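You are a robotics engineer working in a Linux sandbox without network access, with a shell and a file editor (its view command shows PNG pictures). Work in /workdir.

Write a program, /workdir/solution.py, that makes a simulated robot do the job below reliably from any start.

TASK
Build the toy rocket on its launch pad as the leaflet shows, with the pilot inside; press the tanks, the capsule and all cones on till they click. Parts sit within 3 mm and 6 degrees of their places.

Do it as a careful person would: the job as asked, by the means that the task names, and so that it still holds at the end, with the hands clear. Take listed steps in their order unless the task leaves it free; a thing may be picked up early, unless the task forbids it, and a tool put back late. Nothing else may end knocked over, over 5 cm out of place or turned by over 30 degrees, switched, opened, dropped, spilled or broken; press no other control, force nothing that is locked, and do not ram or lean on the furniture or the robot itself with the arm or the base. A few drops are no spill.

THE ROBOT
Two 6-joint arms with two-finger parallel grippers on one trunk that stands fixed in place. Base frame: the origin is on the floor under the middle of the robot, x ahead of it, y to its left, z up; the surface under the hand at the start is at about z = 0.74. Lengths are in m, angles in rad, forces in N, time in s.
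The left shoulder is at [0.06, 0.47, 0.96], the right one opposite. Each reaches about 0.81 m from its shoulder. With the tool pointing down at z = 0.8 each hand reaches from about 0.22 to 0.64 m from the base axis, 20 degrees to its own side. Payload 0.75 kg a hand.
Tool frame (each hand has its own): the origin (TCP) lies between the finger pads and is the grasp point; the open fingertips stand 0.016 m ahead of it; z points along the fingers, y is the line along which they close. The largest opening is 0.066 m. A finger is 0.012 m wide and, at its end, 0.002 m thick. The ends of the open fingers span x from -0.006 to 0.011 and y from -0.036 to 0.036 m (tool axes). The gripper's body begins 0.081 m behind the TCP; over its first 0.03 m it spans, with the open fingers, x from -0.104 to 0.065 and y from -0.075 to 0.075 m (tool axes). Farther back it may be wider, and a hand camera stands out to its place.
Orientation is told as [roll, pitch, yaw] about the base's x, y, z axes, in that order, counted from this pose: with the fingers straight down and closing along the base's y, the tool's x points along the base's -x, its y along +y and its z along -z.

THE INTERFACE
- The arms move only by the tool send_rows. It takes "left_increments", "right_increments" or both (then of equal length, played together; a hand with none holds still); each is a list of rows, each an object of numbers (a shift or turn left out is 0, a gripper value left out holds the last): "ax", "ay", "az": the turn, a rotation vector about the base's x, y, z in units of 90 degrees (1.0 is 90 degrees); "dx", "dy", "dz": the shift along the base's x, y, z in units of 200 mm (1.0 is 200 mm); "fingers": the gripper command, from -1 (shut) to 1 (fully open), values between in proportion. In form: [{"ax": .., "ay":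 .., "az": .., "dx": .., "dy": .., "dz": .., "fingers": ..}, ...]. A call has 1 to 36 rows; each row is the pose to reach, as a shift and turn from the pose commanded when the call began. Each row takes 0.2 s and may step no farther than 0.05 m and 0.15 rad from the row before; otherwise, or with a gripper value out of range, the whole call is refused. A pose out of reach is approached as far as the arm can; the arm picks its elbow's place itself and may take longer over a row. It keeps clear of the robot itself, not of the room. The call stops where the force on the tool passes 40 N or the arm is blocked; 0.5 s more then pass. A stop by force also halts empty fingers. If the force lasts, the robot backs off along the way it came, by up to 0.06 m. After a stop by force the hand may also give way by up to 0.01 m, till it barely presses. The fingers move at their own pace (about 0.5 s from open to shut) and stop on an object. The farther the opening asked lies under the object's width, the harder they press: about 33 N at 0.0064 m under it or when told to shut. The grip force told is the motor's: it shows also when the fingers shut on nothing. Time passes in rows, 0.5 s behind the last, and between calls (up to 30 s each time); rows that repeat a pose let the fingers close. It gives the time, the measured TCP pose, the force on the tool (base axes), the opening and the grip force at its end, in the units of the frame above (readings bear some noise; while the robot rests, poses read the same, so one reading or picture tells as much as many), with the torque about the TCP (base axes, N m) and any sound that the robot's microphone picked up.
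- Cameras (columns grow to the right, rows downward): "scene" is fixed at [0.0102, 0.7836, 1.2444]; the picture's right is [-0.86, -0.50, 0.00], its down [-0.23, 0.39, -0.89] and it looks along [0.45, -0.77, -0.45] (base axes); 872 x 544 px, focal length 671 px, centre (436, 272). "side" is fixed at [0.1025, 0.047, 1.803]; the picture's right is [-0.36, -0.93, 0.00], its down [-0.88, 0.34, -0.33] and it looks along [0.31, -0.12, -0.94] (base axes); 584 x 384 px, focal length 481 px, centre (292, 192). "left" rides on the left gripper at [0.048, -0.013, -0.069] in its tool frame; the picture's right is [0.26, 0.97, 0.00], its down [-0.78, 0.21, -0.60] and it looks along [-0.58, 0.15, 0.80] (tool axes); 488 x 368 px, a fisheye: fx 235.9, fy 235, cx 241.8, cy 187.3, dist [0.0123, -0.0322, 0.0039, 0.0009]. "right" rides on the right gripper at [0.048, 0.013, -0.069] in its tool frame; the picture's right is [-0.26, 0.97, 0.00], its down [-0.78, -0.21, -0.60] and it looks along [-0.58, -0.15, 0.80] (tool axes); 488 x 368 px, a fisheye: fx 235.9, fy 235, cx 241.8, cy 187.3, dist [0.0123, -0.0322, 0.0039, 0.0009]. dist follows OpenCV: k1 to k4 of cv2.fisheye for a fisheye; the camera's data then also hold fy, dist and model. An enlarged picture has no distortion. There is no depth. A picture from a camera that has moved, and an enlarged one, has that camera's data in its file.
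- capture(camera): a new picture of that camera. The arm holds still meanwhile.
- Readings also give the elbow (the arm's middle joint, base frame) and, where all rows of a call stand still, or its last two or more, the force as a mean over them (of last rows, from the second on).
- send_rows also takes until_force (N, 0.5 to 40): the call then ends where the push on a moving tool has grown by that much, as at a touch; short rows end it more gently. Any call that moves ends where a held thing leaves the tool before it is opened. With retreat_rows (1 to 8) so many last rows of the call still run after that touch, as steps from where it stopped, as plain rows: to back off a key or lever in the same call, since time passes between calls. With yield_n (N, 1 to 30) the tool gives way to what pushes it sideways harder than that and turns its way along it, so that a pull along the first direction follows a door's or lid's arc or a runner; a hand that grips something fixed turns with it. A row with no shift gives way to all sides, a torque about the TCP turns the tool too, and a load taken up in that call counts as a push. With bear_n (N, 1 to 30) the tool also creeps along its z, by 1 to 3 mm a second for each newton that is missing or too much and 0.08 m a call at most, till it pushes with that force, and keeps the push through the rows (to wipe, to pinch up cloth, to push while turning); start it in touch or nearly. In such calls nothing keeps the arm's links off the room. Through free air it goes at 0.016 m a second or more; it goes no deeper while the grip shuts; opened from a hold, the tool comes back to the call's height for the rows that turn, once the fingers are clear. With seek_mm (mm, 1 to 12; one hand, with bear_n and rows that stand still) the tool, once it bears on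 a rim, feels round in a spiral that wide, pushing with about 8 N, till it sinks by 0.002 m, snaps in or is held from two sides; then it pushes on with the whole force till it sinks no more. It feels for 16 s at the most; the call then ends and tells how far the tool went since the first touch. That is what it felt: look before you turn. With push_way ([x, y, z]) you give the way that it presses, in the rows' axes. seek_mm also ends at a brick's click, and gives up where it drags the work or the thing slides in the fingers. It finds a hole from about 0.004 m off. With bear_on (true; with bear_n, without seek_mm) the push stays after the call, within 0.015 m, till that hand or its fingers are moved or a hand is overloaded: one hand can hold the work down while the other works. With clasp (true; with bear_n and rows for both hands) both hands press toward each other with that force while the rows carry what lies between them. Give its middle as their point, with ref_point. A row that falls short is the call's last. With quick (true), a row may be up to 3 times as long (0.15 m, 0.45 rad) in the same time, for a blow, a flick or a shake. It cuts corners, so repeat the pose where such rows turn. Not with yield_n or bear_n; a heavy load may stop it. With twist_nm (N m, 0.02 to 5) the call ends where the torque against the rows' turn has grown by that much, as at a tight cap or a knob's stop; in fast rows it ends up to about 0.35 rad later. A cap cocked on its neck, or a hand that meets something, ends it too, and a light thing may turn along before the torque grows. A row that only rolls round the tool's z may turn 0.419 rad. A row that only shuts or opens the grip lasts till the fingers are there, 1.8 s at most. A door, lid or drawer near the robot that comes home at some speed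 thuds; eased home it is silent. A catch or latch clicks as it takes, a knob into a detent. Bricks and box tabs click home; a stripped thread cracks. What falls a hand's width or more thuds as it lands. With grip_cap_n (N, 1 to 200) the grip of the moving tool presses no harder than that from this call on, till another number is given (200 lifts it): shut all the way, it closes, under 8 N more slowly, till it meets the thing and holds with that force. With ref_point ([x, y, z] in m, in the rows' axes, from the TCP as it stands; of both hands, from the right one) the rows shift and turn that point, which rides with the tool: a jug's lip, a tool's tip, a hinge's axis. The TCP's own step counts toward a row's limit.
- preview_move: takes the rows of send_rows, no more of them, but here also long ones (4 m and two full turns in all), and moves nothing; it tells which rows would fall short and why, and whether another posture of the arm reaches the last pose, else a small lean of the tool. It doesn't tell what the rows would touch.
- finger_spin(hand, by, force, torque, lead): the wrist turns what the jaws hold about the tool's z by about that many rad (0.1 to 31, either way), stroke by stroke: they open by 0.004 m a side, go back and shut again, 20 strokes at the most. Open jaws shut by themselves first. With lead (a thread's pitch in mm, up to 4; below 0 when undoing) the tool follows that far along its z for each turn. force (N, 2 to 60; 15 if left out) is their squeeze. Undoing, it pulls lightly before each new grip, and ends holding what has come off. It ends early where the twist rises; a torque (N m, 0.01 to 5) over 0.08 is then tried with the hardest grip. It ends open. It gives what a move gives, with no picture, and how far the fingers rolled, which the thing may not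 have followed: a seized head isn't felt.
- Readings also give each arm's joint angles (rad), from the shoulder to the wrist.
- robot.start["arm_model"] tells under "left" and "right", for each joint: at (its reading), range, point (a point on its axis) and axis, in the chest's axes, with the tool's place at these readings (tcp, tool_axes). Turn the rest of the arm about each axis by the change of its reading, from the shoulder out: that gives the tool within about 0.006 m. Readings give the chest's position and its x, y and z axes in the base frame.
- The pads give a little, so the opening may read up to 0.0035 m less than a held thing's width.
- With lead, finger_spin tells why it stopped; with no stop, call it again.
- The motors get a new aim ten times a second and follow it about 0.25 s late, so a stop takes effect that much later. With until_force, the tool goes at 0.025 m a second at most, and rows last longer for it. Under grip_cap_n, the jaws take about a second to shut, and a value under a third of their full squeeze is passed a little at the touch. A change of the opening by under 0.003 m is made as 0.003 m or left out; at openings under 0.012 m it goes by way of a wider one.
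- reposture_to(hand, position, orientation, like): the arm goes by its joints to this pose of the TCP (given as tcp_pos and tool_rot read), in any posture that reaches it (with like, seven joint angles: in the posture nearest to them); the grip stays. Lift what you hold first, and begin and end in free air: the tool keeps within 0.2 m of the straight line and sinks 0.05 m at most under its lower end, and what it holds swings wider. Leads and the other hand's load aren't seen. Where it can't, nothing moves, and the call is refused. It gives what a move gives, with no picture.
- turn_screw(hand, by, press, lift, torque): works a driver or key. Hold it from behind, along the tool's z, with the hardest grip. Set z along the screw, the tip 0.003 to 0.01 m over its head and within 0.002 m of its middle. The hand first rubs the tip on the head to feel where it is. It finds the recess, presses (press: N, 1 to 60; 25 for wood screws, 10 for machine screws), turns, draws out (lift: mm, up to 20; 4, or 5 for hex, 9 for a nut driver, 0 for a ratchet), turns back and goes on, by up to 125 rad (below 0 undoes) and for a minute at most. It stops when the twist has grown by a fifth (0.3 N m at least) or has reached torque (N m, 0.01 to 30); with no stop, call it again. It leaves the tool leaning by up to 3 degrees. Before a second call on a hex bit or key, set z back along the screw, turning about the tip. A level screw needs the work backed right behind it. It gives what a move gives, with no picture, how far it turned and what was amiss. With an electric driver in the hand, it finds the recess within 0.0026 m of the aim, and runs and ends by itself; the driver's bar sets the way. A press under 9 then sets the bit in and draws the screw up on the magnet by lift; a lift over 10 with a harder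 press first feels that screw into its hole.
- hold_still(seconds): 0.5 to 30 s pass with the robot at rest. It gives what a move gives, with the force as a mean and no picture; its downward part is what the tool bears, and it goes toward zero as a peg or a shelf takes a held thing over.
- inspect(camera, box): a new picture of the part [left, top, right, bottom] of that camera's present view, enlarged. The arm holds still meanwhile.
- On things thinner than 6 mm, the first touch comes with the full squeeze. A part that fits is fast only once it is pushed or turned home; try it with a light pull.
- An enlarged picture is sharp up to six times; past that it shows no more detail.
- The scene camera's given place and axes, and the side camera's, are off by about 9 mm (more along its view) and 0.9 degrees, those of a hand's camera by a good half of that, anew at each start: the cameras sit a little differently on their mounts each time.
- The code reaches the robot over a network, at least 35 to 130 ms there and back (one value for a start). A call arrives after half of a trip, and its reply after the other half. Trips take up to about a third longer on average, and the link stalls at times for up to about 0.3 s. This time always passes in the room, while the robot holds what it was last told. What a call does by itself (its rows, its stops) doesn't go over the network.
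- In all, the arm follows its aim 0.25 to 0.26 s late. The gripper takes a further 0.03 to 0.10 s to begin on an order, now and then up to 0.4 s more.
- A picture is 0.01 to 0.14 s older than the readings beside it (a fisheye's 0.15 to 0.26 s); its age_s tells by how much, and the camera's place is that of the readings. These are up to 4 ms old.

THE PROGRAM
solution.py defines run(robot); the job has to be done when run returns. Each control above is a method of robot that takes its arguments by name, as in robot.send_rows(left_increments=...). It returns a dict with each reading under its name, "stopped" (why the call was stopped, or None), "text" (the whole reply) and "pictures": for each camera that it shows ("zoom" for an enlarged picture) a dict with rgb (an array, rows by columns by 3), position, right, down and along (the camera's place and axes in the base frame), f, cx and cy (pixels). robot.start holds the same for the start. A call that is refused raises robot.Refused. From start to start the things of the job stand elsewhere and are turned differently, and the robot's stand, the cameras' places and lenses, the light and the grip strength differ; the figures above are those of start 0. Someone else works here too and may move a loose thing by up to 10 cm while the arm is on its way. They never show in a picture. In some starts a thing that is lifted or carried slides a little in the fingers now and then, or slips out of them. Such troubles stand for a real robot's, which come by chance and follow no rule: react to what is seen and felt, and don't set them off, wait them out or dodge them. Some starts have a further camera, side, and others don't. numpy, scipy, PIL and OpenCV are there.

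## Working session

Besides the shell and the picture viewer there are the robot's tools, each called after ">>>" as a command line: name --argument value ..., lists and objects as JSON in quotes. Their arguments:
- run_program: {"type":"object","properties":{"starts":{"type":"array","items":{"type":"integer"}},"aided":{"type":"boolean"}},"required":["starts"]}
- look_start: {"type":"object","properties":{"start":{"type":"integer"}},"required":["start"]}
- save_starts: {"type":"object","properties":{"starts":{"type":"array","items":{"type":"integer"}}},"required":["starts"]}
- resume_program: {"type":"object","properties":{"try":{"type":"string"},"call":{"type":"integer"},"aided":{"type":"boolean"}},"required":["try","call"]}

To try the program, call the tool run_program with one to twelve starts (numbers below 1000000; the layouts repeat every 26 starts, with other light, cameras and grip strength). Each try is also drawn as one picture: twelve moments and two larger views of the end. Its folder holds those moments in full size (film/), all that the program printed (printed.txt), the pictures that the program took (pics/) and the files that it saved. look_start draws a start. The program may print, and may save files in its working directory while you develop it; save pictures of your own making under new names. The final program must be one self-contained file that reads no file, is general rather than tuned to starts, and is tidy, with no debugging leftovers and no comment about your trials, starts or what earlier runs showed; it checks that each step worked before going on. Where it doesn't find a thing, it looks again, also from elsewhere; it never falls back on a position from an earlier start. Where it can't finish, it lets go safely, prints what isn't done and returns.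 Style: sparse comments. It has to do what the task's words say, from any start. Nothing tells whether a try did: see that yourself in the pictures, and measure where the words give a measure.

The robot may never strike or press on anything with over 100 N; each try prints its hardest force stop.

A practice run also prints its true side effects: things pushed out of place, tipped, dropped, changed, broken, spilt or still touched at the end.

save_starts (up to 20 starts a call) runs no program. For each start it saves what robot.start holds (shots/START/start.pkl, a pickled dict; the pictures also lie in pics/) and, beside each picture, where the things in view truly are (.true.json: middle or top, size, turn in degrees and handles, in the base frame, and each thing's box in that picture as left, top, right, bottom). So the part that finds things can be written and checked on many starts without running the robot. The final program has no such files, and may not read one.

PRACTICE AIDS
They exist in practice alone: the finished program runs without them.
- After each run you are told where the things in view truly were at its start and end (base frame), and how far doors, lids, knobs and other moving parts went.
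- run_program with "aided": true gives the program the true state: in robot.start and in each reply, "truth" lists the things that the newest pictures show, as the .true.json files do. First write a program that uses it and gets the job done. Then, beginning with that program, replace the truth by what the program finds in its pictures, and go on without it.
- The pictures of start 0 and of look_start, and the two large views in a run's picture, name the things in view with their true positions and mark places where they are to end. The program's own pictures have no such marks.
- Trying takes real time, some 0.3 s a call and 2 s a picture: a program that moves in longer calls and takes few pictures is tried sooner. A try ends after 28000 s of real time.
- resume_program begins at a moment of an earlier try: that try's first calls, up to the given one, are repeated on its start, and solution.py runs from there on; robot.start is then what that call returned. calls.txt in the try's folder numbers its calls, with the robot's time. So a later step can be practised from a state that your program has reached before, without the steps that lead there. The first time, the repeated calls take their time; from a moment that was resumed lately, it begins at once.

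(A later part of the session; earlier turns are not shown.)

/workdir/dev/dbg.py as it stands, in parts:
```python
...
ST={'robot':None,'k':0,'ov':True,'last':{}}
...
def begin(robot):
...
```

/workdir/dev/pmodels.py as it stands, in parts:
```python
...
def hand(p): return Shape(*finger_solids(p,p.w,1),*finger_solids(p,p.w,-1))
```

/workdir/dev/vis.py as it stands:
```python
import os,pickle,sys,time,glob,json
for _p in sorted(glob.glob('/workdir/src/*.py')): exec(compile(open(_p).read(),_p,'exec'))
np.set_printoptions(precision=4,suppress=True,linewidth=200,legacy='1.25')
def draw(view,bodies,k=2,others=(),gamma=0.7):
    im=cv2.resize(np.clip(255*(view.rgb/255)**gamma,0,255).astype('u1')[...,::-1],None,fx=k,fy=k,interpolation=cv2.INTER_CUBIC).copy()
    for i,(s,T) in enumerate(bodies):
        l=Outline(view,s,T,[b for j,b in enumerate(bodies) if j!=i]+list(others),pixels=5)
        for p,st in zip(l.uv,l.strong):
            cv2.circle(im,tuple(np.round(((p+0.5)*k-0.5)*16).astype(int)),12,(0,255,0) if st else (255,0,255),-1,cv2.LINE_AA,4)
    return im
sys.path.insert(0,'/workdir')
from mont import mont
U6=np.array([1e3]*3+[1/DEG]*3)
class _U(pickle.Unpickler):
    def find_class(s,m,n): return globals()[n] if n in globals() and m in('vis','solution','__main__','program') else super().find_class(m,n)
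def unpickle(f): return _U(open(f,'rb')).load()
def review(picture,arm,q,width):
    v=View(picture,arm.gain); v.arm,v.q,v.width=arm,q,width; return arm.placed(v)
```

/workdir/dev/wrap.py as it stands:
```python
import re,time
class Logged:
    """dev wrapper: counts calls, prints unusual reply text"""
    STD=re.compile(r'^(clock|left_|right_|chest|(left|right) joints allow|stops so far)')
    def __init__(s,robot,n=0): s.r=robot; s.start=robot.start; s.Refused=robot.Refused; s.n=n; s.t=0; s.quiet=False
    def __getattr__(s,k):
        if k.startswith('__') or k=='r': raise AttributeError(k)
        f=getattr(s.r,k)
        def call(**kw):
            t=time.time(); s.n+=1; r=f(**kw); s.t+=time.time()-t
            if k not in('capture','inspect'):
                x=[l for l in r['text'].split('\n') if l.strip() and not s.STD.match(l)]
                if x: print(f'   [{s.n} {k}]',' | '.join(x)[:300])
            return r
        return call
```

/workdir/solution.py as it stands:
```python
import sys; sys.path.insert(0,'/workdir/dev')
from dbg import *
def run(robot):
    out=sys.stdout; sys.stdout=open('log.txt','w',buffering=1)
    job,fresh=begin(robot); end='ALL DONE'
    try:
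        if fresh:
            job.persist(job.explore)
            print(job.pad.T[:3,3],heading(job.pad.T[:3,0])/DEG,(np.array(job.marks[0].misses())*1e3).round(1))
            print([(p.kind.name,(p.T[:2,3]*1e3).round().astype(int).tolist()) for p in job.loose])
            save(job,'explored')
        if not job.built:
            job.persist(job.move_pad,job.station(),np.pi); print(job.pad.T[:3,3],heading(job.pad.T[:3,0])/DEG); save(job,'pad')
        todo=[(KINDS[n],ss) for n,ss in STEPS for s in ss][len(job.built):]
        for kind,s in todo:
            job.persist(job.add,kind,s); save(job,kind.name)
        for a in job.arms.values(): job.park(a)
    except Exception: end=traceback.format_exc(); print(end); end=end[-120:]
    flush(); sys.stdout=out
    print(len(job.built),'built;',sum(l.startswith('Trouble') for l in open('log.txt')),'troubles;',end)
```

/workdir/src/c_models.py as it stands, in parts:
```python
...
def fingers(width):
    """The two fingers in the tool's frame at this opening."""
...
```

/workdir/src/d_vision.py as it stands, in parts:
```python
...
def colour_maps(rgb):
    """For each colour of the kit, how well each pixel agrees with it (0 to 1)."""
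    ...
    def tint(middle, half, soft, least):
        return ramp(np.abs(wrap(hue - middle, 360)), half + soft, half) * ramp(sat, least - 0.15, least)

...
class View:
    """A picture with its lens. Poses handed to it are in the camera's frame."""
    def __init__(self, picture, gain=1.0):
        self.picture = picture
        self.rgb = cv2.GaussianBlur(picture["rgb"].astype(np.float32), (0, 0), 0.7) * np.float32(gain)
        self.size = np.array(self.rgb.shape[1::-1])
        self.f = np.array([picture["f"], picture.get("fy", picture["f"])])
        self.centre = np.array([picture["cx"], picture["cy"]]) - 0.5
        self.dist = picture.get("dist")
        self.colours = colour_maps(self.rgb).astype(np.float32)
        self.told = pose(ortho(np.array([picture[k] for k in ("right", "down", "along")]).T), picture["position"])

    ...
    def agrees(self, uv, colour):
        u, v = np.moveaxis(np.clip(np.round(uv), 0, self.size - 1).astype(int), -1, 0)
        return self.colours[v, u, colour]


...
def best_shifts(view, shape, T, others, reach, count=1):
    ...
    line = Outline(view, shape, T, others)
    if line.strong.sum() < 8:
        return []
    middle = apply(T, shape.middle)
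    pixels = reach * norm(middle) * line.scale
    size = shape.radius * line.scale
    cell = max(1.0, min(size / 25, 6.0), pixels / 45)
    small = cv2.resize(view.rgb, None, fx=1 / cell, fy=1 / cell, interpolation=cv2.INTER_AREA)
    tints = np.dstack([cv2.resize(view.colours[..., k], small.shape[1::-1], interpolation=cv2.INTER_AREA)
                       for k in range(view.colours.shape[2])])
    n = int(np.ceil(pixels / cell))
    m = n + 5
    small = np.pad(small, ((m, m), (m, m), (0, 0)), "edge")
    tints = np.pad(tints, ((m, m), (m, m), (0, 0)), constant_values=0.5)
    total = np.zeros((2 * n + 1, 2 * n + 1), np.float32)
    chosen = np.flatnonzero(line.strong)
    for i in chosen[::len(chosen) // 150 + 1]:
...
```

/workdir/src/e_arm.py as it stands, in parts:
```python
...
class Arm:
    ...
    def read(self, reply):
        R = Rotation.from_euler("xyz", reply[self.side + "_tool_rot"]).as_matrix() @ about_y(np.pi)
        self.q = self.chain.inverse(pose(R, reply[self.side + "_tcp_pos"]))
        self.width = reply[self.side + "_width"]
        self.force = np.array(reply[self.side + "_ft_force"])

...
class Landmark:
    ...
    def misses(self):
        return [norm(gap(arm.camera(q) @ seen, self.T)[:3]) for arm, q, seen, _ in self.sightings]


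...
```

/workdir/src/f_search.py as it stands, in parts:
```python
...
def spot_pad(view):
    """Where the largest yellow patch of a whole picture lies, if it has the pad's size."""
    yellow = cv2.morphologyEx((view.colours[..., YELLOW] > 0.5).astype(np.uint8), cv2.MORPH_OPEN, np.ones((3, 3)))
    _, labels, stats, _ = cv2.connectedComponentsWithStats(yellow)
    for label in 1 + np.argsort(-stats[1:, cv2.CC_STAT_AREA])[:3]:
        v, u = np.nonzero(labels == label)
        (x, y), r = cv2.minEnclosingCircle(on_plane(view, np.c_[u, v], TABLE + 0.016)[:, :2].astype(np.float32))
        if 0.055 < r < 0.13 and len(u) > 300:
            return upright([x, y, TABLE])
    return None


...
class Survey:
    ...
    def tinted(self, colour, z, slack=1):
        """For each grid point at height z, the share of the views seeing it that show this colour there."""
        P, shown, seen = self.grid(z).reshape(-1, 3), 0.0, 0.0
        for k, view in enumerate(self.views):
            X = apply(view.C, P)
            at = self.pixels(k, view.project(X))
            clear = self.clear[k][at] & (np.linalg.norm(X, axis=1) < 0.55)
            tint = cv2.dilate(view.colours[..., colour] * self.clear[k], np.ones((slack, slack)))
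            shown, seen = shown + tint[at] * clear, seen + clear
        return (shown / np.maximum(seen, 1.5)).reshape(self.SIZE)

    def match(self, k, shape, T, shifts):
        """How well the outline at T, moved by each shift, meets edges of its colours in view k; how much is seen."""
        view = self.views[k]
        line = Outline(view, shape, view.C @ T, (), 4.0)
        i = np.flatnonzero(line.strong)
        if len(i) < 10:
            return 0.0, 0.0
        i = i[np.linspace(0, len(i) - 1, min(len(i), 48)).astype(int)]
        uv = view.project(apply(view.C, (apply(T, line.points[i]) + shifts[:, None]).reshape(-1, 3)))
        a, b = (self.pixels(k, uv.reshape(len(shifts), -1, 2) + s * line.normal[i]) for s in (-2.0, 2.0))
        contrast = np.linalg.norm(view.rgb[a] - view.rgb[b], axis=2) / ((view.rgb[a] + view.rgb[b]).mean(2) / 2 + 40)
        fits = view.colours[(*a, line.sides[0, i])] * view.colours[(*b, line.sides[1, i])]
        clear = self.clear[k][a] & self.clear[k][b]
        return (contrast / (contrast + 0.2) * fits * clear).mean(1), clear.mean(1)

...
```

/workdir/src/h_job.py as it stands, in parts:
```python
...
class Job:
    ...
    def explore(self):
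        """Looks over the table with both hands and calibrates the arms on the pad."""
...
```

View /workdir/v/a.png

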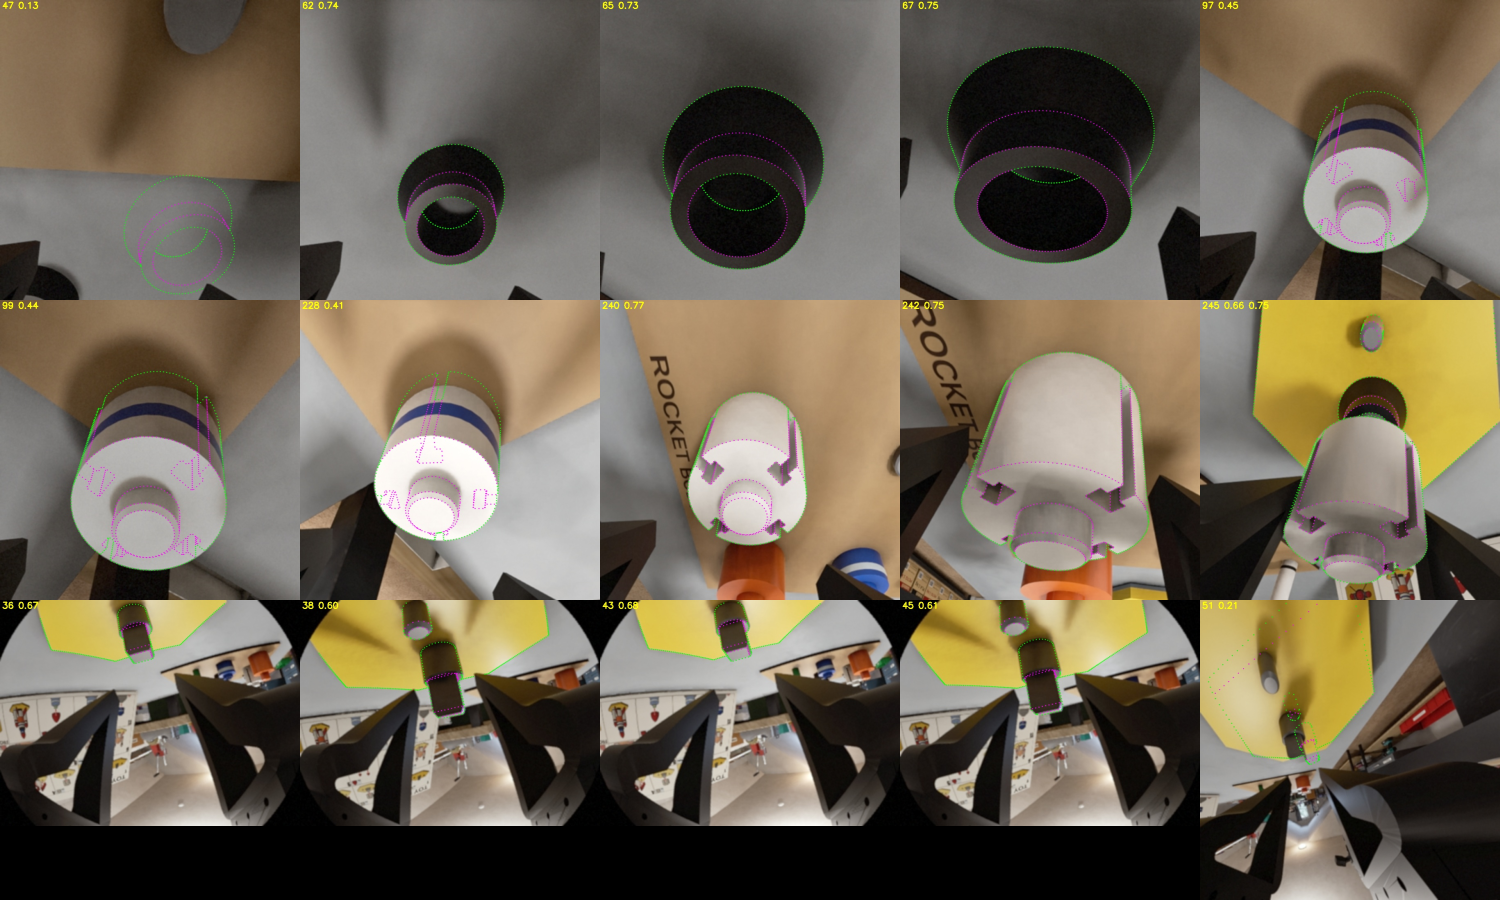

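```bash
cd /workdir; python - <<'E'
s=open('src/d_vision.py').read()
s=s.replace("self.colours = colour_maps(self.rgb).astype(np.float32)","self.colours = (255 * colour_maps(self.rgb)).astype(np.uint8)")
s=s.replace("        return self.colours[v, u, colour]\n","        return self.colours[v, u, colour] / 255\n\n    def tint(self, colour):\n        return self.colours[..., colour] / np.float32(255)\n")
s=s.replace("cv2.resize(view.colours[..., k], small","cv2.resize(view.tint(k), small")
open('src/d_vision.py','w').write(s)
s=open('src/f_search.py').read()
s=s.replace("(view.colours[..., YELLOW] > 0.5)","(view.tint(YELLOW) > 0.5)")
s=s.replace("cv2.dilate(view.colours[..., colour] * self.clear[k]","cv2.dilate(view.tint(colour) * self.clear[k]")
s=s.replace("fits = view.colours[(*a, line.sides[0, i])] * view.colours[(*b, line.sides[1, i])]","fits = view.colours[(*a, line.sides[0, i])] / 255 ** 2 * view.colours[(*b, line.sides[1, i])]")
open('src/f_search.py','w').write(s)
s=open('dev/dbg.py').read()
s+='''
def pack(v): return (v.picture,v.arm.gain,v.pose,v.hand[1],v.width,v.arm.side)
def unpack(p):
    pic,g,P,tool,w,side=p; v=View(pic,g); v.pose=P; v.C=inv(P); v.hand=(fingers(w),tool); v.width=w; v.side=side; return v
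_play=Arm.play
def play(self,qs,*a,**k):
    q0=self.q; a0=self.aim
    try: _play(self,qs,*a,**k)
    finally:
        with open('lag.txt','a') as f: print(self.robot.n,self.sign,*np.r_[q0,(qs[-3] if len(qs)>2 else a0),self.aim,self.q,self.force,self.width].round(5),file=f)
Arm.play=play
'''
open('dev/dbg.py','w').write(s)
open('dev/main_tour.py','w').write('''import sys; sys.path.insert(0,'/workdir/dev')
from dbg import *
def run(robot):
    job,fresh=begin(robot); ST['ov']=False; L=[]
    Job.search=lambda self,arm,survey: L.extend(pack(v) for v in survey.views)
    try:
        job.explore()
        pickle.dump((L,job.pad.T),open('tour.pkl','wb'))
        print((np.array(job.marks[0].misses())*1e3).round(1),round(job.wall,3),resource.getrusage(0).ru_maxrss>>10)
    except Exception: print(traceback.format_exc()[-200:])
''')
E
cp dev/main_tour.py solution.py; python -c "import sys; sys.path.insert(0,'dev'); import dbg"; du -sh runs; df -h /workdir | tail -1
```

```text
1.3G	runs
/dev/vda        252G  3.0G   79G   4% /
```

>>> run_program --starts '[0,1,2,4,6,7,8,10,13,15]'

```text
start 0: the program ran to its end; ended at 50 s after 34 calls; force stops 0; side effects: none; picture: runs/025_start0/film.png
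truly, at the start (base frame, m): launch pad middle [0.454, -0.064, 0.768], turned -80.0 degrees; engine bell middle [0.379, 0.411, 0.754], turned 82.0 degrees; tail section middle [0.361, 0.303, 0.773], turned -5.0 degrees; rocket fin middle [0.37, -0.288, 0.777], turned -78.0 degrees; rocket fin middle [0.395, -0.405, 0.777], turned -78.0 degrees; rocket fin middle [0.421, -0.277, 0.777], turned -78.0 degrees; rocket fin middle [0.446, -0.394, 0.777], turned -78.0 degrees; side booster middle [0.538, -0.212, 0.805], turned -78.0 degrees; side booster middle [0.58, -0.408, 0.805], turned -78.0 degrees; booster yoke middle [0.518, -0.319, 0.763], turned -78.0 degrees; toy pilot middle [0.526, 0.288, 0.762], turned -69.0 degrees; fuel tank middle [0.368, 0.177, 0.774], turned -90.0 degrees; booster cone middle [0.473, -0.226, 0.761], turned -78.0 degrees; booster cone middle [0.309, -0.259, 0.758], turned -41.0 degrees; oxygen tank middle [0.577, 0.384, 0.767], turned -15.0 degrees; adapter cone middle [0.452, 0.265, 0.761], turned -90.0 degrees
truly, at the end (base frame, m): launch pad middle [0.454, -0.064, 0.768], turned -80.0 degrees; engine bell middle [0.379, 0.411, 0.754], turned 82.0 degrees; tail section middle [0.361, 0.303, 0.773], turned -5.0 degrees; rocket fin middle [0.37, -0.288, 0.777], turned -78.0 degrees; rocket fin middle [0.395, -0.405, 0.777], turned -78.0 degrees; rocket fin middle [0.421, -0.277, 0.777], turned -78.0 degrees; rocket fin middle [0.446, -0.394, 0.777], turned -78.0 degrees; side booster middle [0.538, -0.212, 0.805], turned -78.0 degrees; side booster middle [0.58, -0.408, 0.805], turned -78.0 degrees; booster yoke middle [0.518, -0.319, 0.763], turned -78.0 degrees; toy pilot middle [0.526, 0.288, 0.762], turned -69.0 degrees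; fuel tank middle [0.368, 0.177, 0.774], turned -90.0 degrees; booster cone middle [0.473, -0.226, 0.761], turned -78.0 degrees; booster cone middle [0.309, -0.259, 0.758], turned -41.0 degrees; oxygen tank middle [0.577, 0.384, 0.767], turned -15.0 degrees; adapter cone middle [0.452, 0.265, 0.761], turned -90.0 degrees
[0.1 1.5 0.3 0.5] -0.64 242

start 1: the program ran to its end; ended at 47 s after 34 calls; force stops 0; side effects: none; picture: runs/025_start1/film.png
truly, at the start (base frame, m): launch pad middle [0.605, 0.034, 0.768], turned -82.0 degrees; engine bell middle [0.655, 0.422, 0.756], turned -158.0 degrees; tail section middle [0.46, 0.292, 0.773], turned -82.0 degrees; rocket fin middle [0.466, -0.18, 0.777], turned -95.0 degrees; rocket fin middle [0.455, -0.3, 0.777], turned -95.0 degrees; rocket fin middle [0.517, -0.185, 0.777], turned -95.0 degrees; rocket fin middle [0.507, -0.304, 0.777], turned -95.0 degrees; side booster middle [0.648, -0.157, 0.805], turned -95.0 degrees; side booster middle [0.631, -0.357, 0.805], turned -95.0 degrees; booster yoke middle [0.598, -0.253, 0.763], turned -95.0 degrees; toy pilot middle [0.559, 0.366, 0.762], turned 41.0 degrees; fuel tank middle [0.472, 0.205, 0.774], turned -82.0 degrees; booster cone middle [0.582, -0.152, 0.761], turned -95.0 degrees; booster cone middle [0.463, -0.411, 0.755], turned -149.0 degrees; oxygen tank middle [0.537, 0.43, 0.767], turned 41.0 degrees; adapter cone middle [0.543, 0.303, 0.761], turned -82.0 degrees
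truly, at the end (base frame, m): launch pad middle [0.605, 0.034, 0.768], turned -82.0 degrees; engine bell middle [0.655, 0.422, 0.756], turned -158.0 degrees; tail section middle [0.46, 0.292, 0.773], turned -82.0 degrees; rocket fin middle [0.466, -0.18, 0.777], turned -95.0 degrees; rocket fin middle [0.455, -0.3, 0.777], turned -95.0 degrees; rocket fin middle [0.517, -0.185, 0.777], turned -95.0 degrees; rocket fin middle [0.507, -0.304, 0.777], turned -95.0 degrees; side booster middle [0.648, -0.157, 0.805], turned -95.0 degrees; side booster middle [0.631, -0.357, 0.805], turned -95.0 degrees; booster yoke middle [0.598, -0.253, 0.763], turned -95.0 degrees; toy pilot middle [0.559, 0.366, 0.762], turned 41.0 degrees; fuel tank middle [0.472, 0.205, 0.774], turned -82.0 degrees; booster cone middle [0.582, -0.152, 0.761], turned -95.0 degrees; booster cone middle [0.463, -0.411, 0.755], turned -149.0 degrees; oxygen tank middle [0.537, 0.43, 0.767], turned 41.0 degrees; adapter cone middle [0.543, 0.303, 0.761], turned -82.0 degrees
[0.1 0.3 0.7 0.2 0.2 0.1 0.5 0.5] -0.586 240

start 2: the program ran to its end; ended at 46 s after 34 calls; force stops 0; side effects: none; picture: runs/025_start2/film.png
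truly, at the start (base frame, m): launch pad middle [0.54, -0.008, 0.768], turned -70.0 degrees; engine bell middle [0.437, 0.408, 0.754], turned 126.0 degrees; tail section middle [0.468, 0.265, 0.773], turned -90.0 degrees; rocket fin middle [0.454, -0.244, 0.777], turned -88.0 degrees; rocket fin middle [0.459, -0.364, 0.777], turned -88.0 degrees; rocket fin middle [0.506, -0.242, 0.777], turned -88.0 degrees; rocket fin middle [0.511, -0.362, 0.777], turned -88.0 degrees; side booster middle [0.633, -0.198, 0.805], turned -88.0 degrees; side booster middle [0.641, -0.398, 0.805], turned -88.0 degrees; booster yoke middle [0.595, -0.299, 0.763], turned -88.0 degrees; toy pilot middle [0.634, 0.309, 0.762], turned -90.0 degrees; fuel tank middle [0.468, 0.177, 0.774], turned -90.0 degrees; booster cone middle [0.409, -0.424, 0.758], turned -64.0 degrees; booster cone middle [0.547, -0.444, 0.759], turned 85.0 degrees; oxygen tank middle [0.539, 0.395, 0.767], turned 77.0 degrees; adapter cone middle [0.576, 0.292, 0.761], turned -52.0 degrees
truly, at the end (base frame, m): launch pad middle [0.54, -0.008, 0.768], turned -70.0 degrees; engine bell middle [0.437, 0.408, 0.754], turned 126.0 degrees; tail section middle [0.468, 0.265, 0.773], turned -90.0 degrees; rocket fin middle [0.454, -0.244, 0.777], turned -88.0 degrees; rocket fin middle [0.459, -0.364, 0.777], turned -88.0 degrees; rocket fin middle [0.506, -0.242, 0.777], turned -88.0 degrees; rocket fin middle [0.511, -0.362, 0.777], turned -88.0 degrees; side booster middle [0.633, -0.198, 0.805], turned -88.0 degrees; side booster middle [0.641, -0.398, 0.805], turned -88.0 degrees; booster yoke middle [0.595, -0.299, 0.763], turned -88.0 degrees; toy pilot middle [0.634, 0.309, 0.762], turned -90.0 degrees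; fuel tank middle [0.468, 0.177, 0.774], turned -90.0 degrees; booster cone middle [0.409, -0.424, 0.758], turned -64.0 degrees; booster cone middle [0.547, -0.444, 0.759], turned 85.0 degrees; oxygen tank middle [0.539, 0.395, 0.767], turned 77.0 degrees; adapter cone middle [0.576, 0.292, 0.761], turned -52.0 degrees
[0.2 0.2 1.1 0.4 0.4 1.2 0.9] -0.619 240

start 4: the program ran to its end; ended at 49 s after 34 calls; force stops 0; side effects: none; picture: runs/025_start4/film.png
truly, at the start (base frame, m): launch pad middle [0.478, 0.012, 0.768], turned -79.0 degrees; engine bell middle [0.367, 0.378, 0.756], turned -96.0 degrees; tail section middle [0.359, 0.29, 0.773], turned -96.0 degrees; rocket fin middle [0.363, -0.244, 0.777], turned -88.0 degrees; rocket fin middle [0.368, -0.364, 0.777], turned -88.0 degrees; rocket fin middle [0.415, -0.242, 0.777], turned -88.0 degrees; rocket fin middle [0.42, -0.362, 0.777], turned -88.0 degrees; side booster middle [0.541, -0.198, 0.805], turned -88.0 degrees; side booster middle [0.549, -0.398, 0.805], turned -88.0 degrees; booster yoke middle [0.503, -0.3, 0.763], turned -88.0 degrees; toy pilot middle [0.542, 0.259, 0.762], turned -174.0 degrees; fuel tank middle [0.35, 0.202, 0.774], turned -96.0 degrees; booster cone middle [0.314, -0.318, 0.758], turned 13.0 degrees; booster cone middle [0.437, -0.436, 0.761], turned 74.0 degrees; oxygen tank middle [0.486, 0.363, 0.767], turned 161.0 degrees; adapter cone middle [0.442, 0.282, 0.761], turned -96.0 degrees
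truly, at the end (base frame, m): launch pad middle [0.478, 0.012, 0.768], turned -79.0 degrees; engine bell middle [0.367, 0.378, 0.756], turned -96.0 degrees; tail section middle [0.359, 0.29, 0.773], turned -96.0 degrees; rocket fin middle [0.363, -0.244, 0.777], turned -88.0 degrees; rocket fin middle [0.368, -0.364, 0.777], turned -88.0 degrees; rocket fin middle [0.415, -0.242, 0.777], turned -88.0 degrees; rocket fin middle [0.42, -0.362, 0.777], turned -88.0 degrees; side booster middle [0.541, -0.198, 0.805], turned -88.0 degrees; side booster middle [0.549, -0.398, 0.805], turned -88.0 degrees; booster yoke middle [0.503, -0.3, 0.763], turned -88.0 degrees; toy pilot middle [0.542, 0.259, 0.762], turned -174.0 degrees; fuel tank middle [0.35, 0.202, 0.774], turned -96.0 degrees; booster cone middle [0.314, -0.318, 0.758], turned 13.0 degrees; booster cone middle [0.437, -0.436, 0.761], turned 74.0 degrees; oxygen tank middle [0.486, 0.363, 0.767], turned 161.0 degrees; adapter cone middle [0.442, 0.282, 0.761], turned -96.0 degrees
[0.2 0.4 0.4 1.5 0.3 0.1 0.1 0.4] -0.632 242

start 6: the program ran to its end; ended at 50 s after 34 calls; force stops 0; side effects: none; picture: runs/025_start6/film.png
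truly, at the start (base frame, m): launch pad middle [0.556, 0.002, 0.768], turned -111.0 degrees; engine bell middle [0.6, 0.367, 0.756], turned 103.0 degrees; tail section middle [0.399, 0.321, 0.773], turned 170.0 degrees; rocket fin middle [0.406, -0.25, 0.777], turned -88.0 degrees; rocket fin middle [0.411, -0.37, 0.777], turned -88.0 degrees; rocket fin middle [0.458, -0.248, 0.777], turned -88.0 degrees; rocket fin middle [0.463, -0.368, 0.777], turned -88.0 degrees; side booster middle [0.584, -0.204, 0.805], turned -88.0 degrees; side booster middle [0.593, -0.404, 0.805], turned -88.0 degrees; booster yoke middle [0.546, -0.306, 0.763], turned -88.0 degrees; toy pilot middle [0.58, 0.286, 0.762], turned 129.0 degrees; fuel tank middle [0.418, 0.177, 0.774], turned -90.0 degrees; booster cone middle [0.518, -0.207, 0.761], turned -88.0 degrees; booster cone middle [0.502, -0.44, 0.761], turned -159.0 degrees; oxygen tank middle [0.462, 0.413, 0.765], turned 70.0 degrees; adapter cone middle [0.518, 0.32, 0.761], turned -74.0 degrees
truly, at the end (base frame, m): launch pad middle [0.556, 0.002, 0.768], turned -111.0 degrees; engine bell middle [0.6, 0.367, 0.756], turned 103.0 degrees; tail section middle [0.399, 0.321, 0.773], turned 170.0 degrees; rocket fin middle [0.406, -0.25, 0.777], turned -88.0 degrees; rocket fin middle [0.411, -0.37, 0.777], turned -88.0 degrees; rocket fin middle [0.458, -0.248, 0.777], turned -88.0 degrees; rocket fin middle [0.463, -0.368, 0.777], turned -88.0 degrees; side booster middle [0.584, -0.204, 0.805], turned -88.0 degrees; side booster middle [0.593, -0.404, 0.805], turned -88.0 degrees; booster yoke middle [0.546, -0.306, 0.763], turned -88.0 degrees; toy pilot middle [0.58, 0.286, 0.762], turned 129.0 degrees; fuel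 tank middle [0.418, 0.177, 0.774], turned -90.0 degrees; booster cone middle [0.518, -0.207, 0.761], turned -88.0 degrees; booster cone middle [0.502, -0.44, 0.761], turned -159.0 degrees; oxygen tank middle [0.462, 0.413, 0.765], turned 70.0 degrees; adapter cone middle [0.518, 0.32, 0.761], turned -74.0 degrees
[0.2 0.1 1.  1.2 0.2 0.1 0.  0.3] -0.632 240

start 7: the program ran to its end; ended at 46 s after 34 calls; force stops 0; side effects: none; picture: runs/025_start7/film.png
truly, at the start (base frame, m): launch pad middle [0.526, 0.017, 0.768], turned -96.0 degrees; engine bell middle [0.407, 0.362, 0.754], turned -48.0 degrees; tail section middle [0.473, 0.259, 0.773], turned -86.0 degrees; rocket fin middle [0.478, -0.201, 0.777], turned -108.0 degrees; rocket fin middle [0.44, -0.315, 0.777], turned -108.0 degrees; rocket fin middle [0.527, -0.217, 0.777], turned -108.0 degrees; rocket fin middle [0.49, -0.331, 0.777], turned -108.0 degrees; side booster middle [0.661, -0.22, 0.805], turned -108.0 degrees; side booster middle [0.599, -0.41, 0.805], turned -108.0 degrees; booster yoke middle [0.59, -0.302, 0.763], turned -108.0 degrees; toy pilot middle [0.62, 0.173, 0.762], turned 136.0 degrees; fuel tank middle [0.479, 0.171, 0.774], turned -86.0 degrees; booster cone middle [0.598, -0.199, 0.761], turned -108.0 degrees; booster cone middle [0.498, -0.403, 0.761], turned 144.0 degrees; oxygen tank middle [0.597, 0.347, 0.767], turned 12.0 degrees; adapter cone middle [0.557, 0.265, 0.761], turned -86.0 degrees
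truly, at the end (base frame, m): launch pad middle [0.526, 0.017, 0.768], turned -96.0 degrees; engine bell middle [0.407, 0.362, 0.754], turned -48.0 degrees; tail section middle [0.473, 0.259, 0.773], turned -86.0 degrees; rocket fin middle [0.478, -0.201, 0.777], turned -108.0 degrees; rocket fin middle [0.44, -0.315, 0.777], turned -108.0 degrees; rocket fin middle [0.527, -0.217, 0.777], turned -108.0 degrees; rocket fin middle [0.49, -0.331, 0.777], turned -108.0 degrees; side booster middle [0.661, -0.22, 0.805], turned -108.0 degrees; side booster middle [0.599, -0.41, 0.805], turned -108.0 degrees; booster yoke middle [0.59, -0.302, 0.763], turned -108.0 degrees; toy pilot middle [0.62, 0.173, 0.762], turned 136.0 degrees; fuel tank middle [0.479, 0.171, 0.774], turned -86.0 degrees; booster cone middle [0.598, -0.199, 0.761], turned -108.0 degrees; booster cone middle [0.498, -0.403, 0.761], turned 144.0 degrees; oxygen tank middle [0.597, 0.347, 0.767], turned 12.0 degrees; adapter cone middle [0.557, 0.265, 0.761], turned -86.0 degrees
[0.5 0.3 0.9 0.  0.2 0.6 1. ] -0.622 240

start 8: the program ran to its end; ended at 48 s after 34 calls; force stops 0; side effects: none; picture: runs/025_start8/film.png
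truly, at the start (base frame, m): launch pad middle [0.524, 0.008, 0.768], turned -94.0 degrees; engine bell middle [0.472, 0.45, 0.756], turned 12.0 degrees; tail section middle [0.464, 0.32, 0.773], turned -98.0 degrees; rocket fin middle [0.464, -0.184, 0.777], turned -90.0 degrees; rocket fin middle [0.464, -0.304, 0.777], turned -90.0 degrees; rocket fin middle [0.516, -0.184, 0.777], turned -90.0 degrees; rocket fin middle [0.516, -0.304, 0.777], turned -90.0 degrees; side booster middle [0.644, -0.146, 0.805], turned -90.0 degrees; side booster middle [0.644, -0.346, 0.805], turned -90.0 degrees; booster yoke middle [0.602, -0.246, 0.763], turned -90.0 degrees; toy pilot middle [0.6, 0.21, 0.762], turned 176.0 degrees; fuel tank middle [0.453, 0.233, 0.774], turned -98.0 degrees; booster cone middle [0.408, -0.243, 0.758], turned -154.0 degrees; booster cone middle [0.43, -0.325, 0.761], turned 80.0 degrees; oxygen tank middle [0.613, 0.403, 0.767], turned 4.0 degrees; adapter cone middle [0.548, 0.309, 0.761], turned -98.0 degrees
truly, at the end (base frame, m): launch pad middle [0.524, 0.008, 0.768], turned -94.0 degrees; engine bell middle [0.472, 0.45, 0.756], turned 12.0 degrees; tail section middle [0.464, 0.32, 0.773], turned -98.0 degrees; rocket fin middle [0.464, -0.184, 0.777], turned -90.0 degrees; rocket fin middle [0.464, -0.304, 0.777], turned -90.0 degrees; rocket fin middle [0.516, -0.184, 0.777], turned -90.0 degrees; rocket fin middle [0.516, -0.304, 0.777], turned -90.0 degrees; side booster middle [0.644, -0.146, 0.805], turned -90.0 degrees; side booster middle [0.644, -0.346, 0.805], turned -90.0 degrees; booster yoke middle [0.602, -0.246, 0.763], turned -90.0 degrees; toy pilot middle [0.6, 0.21, 0.762], turned 176.0 degrees; fuel tank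 middle [0.453, 0.233, 0.774], turned -98.0 degrees; booster cone middle [0.408, -0.243, 0.758], turned -154.0 degrees; booster cone middle [0.43, -0.325, 0.761], turned 80.0 degrees; oxygen tank middle [0.613, 0.403, 0.767], turned 4.0 degrees; adapter cone middle [0.548, 0.309, 0.761], turned -98.0 degrees
[0.4 0.4 0.5 1.7 0.3 1.2 3.5] -0.58 240

start 10: the program ran to its end; ended at 47 s after 35 calls; force stops 0; side effects: none; picture: runs/025_start10/film.png
truly, at the start (base frame, m): launch pad middle [0.578, -0.041, 0.768], turned -75.0 degrees; engine bell middle [0.431, 0.338, 0.756], turned 84.0 degrees; tail section middle [0.468, 0.265, 0.773], turned -90.0 degrees; rocket fin middle [0.475, -0.253, 0.777], turned -100.0 degrees; rocket fin middle [0.453, -0.371, 0.777], turned -100.0 degrees; rocket fin middle [0.526, -0.262, 0.777], turned -100.0 degrees; rocket fin middle [0.504, -0.38, 0.777], turned -100.0 degrees; side booster middle [0.659, -0.247, 0.805], turned -100.0 degrees; side booster middle [0.623, -0.444, 0.805], turned -100.0 degrees; booster yoke middle [0.599, -0.338, 0.763], turned -100.0 degrees; toy pilot middle [0.634, 0.309, 0.762], turned -90.0 degrees; fuel tank middle [0.468, 0.177, 0.774], turned -90.0 degrees; booster cone middle [0.414, -0.277, 0.758], turned -61.0 degrees; booster cone middle [0.453, -0.459, 0.758], turned -122.0 degrees; oxygen tank middle [0.67, 0.381, 0.767], turned -76.0 degrees; adapter cone middle [0.552, 0.265, 0.761], turned -90.0 degrees
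truly, at the end (base frame, m): launch pad middle [0.578, -0.041, 0.768], turned -75.0 degrees; engine bell middle [0.431, 0.338, 0.756], turned 84.0 degrees; tail section middle [0.468, 0.265, 0.773], turned -90.0 degrees; rocket fin middle [0.475, -0.253, 0.777], turned -100.0 degrees; rocket fin middle [0.453, -0.371, 0.777], turned -100.0 degrees; rocket fin middle [0.526, -0.262, 0.777], turned -100.0 degrees; rocket fin middle [0.504, -0.38, 0.777], turned -100.0 degrees; side booster middle [0.659, -0.247, 0.805], turned -100.0 degrees; side booster middle [0.623, -0.444, 0.805], turned -100.0 degrees; booster yoke middle [0.599, -0.338, 0.763], turned -100.0 degrees; toy pilot middle [0.634, 0.309, 0.762], turned -90.0 degrees; fuel tank middle [0.468, 0.177, 0.774], turned -90.0 degrees; booster cone middle [0.414, -0.277, 0.758], turned -61.0 degrees; booster cone middle [0.453, -0.459, 0.758], turned -122.0 degrees; oxygen tank middle [0.67, 0.381, 0.767], turned -76.0 degrees; adapter cone middle [0.552, 0.265, 0.761], turned -90.0 degrees
[0.2 0.9 0.1 0.5 0.2 1.  0.9] -0.638 249

start 13: the program ran to its end; ended at 47 s after 34 calls; force stops 0; side effects: none; picture: runs/025_start13/film.png
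truly, at the start (base frame, m): launch pad middle [0.46, -0.025, 0.768], turned -82.0 degrees; engine bell middle [0.377, 0.404, 0.754], turned 134.0 degrees; tail section middle [0.368, 0.255, 0.773], turned -100.0 degrees; rocket fin middle [0.381, -0.218, 0.777], turned -96.0 degrees; rocket fin middle [0.369, -0.338, 0.777], turned -96.0 degrees; rocket fin middle [0.433, -0.224, 0.777], turned -96.0 degrees; rocket fin middle [0.42, -0.343, 0.777], turned -96.0 degrees; side booster middle [0.564, -0.199, 0.805], turned -96.0 degrees; side booster middle [0.543, -0.398, 0.805], turned -96.0 degrees; booster yoke middle [0.512, -0.294, 0.763], turned -96.0 degrees; toy pilot middle [0.508, 0.265, 0.762], turned 39.0 degrees; fuel tank middle [0.353, 0.169, 0.774], turned -100.0 degrees; booster cone middle [0.369, -0.399, 0.761], turned -117.0 degrees; booster cone middle [0.31, -0.411, 0.758], turned -22.0 degrees; oxygen tank middle [0.499, 0.363, 0.767], turned 38.0 degrees; adapter cone middle [0.546, 0.143, 0.761], turned 165.0 degrees
truly, at the end (base frame, m): launch pad middle [0.46, -0.025, 0.768], turned -82.0 degrees; engine bell middle [0.377, 0.404, 0.754], turned 134.0 degrees; tail section middle [0.368, 0.255, 0.773], turned -100.0 degrees; rocket fin middle [0.381, -0.218, 0.777], turned -96.0 degrees; rocket fin middle [0.369, -0.338, 0.777], turned -96.0 degrees; rocket fin middle [0.433, -0.224, 0.777], turned -96.0 degrees; rocket fin middle [0.42, -0.343, 0.777], turned -96.0 degrees; side booster middle [0.564, -0.199, 0.805], turned -96.0 degrees; side booster middle [0.543, -0.398, 0.805], turned -96.0 degrees; booster yoke middle [0.512, -0.294, 0.763], turned -96.0 degrees; toy pilot middle [0.508, 0.265, 0.762], turned 39.0 degrees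; fuel tank middle [0.353, 0.169, 0.774], turned -100.0 degrees; booster cone middle [0.369, -0.399, 0.761], turned -117.0 degrees; booster cone middle [0.31, -0.411, 0.758], turned -22.0 degrees; oxygen tank middle [0.499, 0.363, 0.767], turned 38.0 degrees; adapter cone middle [0.546, 0.143, 0.761], turned 165.0 degrees
[0.6 0.4 0.4 0.2 0.2 0.1 0.  0.7] -0.629 243

start 15: the program ran to its end; ended at 48 s after 34 calls; force stops 0; side effects: none; picture: runs/025_start15/film.png
truly, at the start (base frame, m): launch pad middle [0.463, -0.09, 0.768], turned -88.0 degrees; engine bell middle [0.316, 0.332, 0.756], turned -39.0 degrees; tail section middle [0.357, 0.21, 0.773], turned -82.0 degrees; rocket fin middle [0.362, -0.253, 0.777], turned -90.0 degrees; rocket fin middle [0.362, -0.373, 0.777], turned -90.0 degrees; rocket fin middle [0.414, -0.253, 0.777], turned -90.0 degrees; rocket fin middle [0.414, -0.373, 0.777], turned -90.0 degrees; side booster middle [0.542, -0.215, 0.805], turned -90.0 degrees; side booster middle [0.542, -0.415, 0.805], turned -90.0 degrees; booster yoke middle [0.5, -0.315, 0.763], turned -90.0 degrees; toy pilot middle [0.561, 0.135, 0.762], turned -90.0 degrees; fuel tank middle [0.369, 0.123, 0.774], turned -82.0 degrees; booster cone middle [0.422, -0.444, 0.761], turned 109.0 degrees; booster cone middle [0.323, -0.42, 0.761], turned 97.0 degrees; oxygen tank middle [0.502, 0.33, 0.767], turned -155.0 degrees; adapter cone middle [0.475, 0.213, 0.761], turned -71.0 degrees
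truly, at the end (base frame, m): launch pad middle [0.463, -0.09, 0.768], turned -88.0 degrees; engine bell middle [0.316, 0.332, 0.756], turned -39.0 degrees; tail section middle [0.357, 0.21, 0.773], turned -82.0 degrees; rocket fin middle [0.362, -0.253, 0.777], turned -90.0 degrees; rocket fin middle [0.362, -0.373, 0.777], turned -90.0 degrees; rocket fin middle [0.414, -0.253, 0.777], turned -90.0 degrees; rocket fin middle [0.414, -0.373, 0.777], turned -90.0 degrees; side booster middle [0.542, -0.215, 0.805], turned -90.0 degrees; side booster middle [0.542, -0.415, 0.805], turned -90.0 degrees; booster yoke middle [0.5, -0.315, 0.763], turned -90.0 degrees; toy pilot middle [0.561, 0.135, 0.762], turned -90.0 degrees; fuel tank middle [0.369, 0.123, 0.774], turned -82.0 degrees; booster cone middle [0.422, -0.444, 0.761], turned 109.0 degrees; booster cone middle [0.323, -0.42, 0.761], turned 97.0 degrees; oxygen tank middle [0.502, 0.33, 0.767], turned -155.0 degrees; adapter cone middle [0.475, 0.213, 0.761], turned -71.0 degrees
[1.3 0.2 0.8 0.5 0.4 0.2 0.4 0.4] -0.629 240
```

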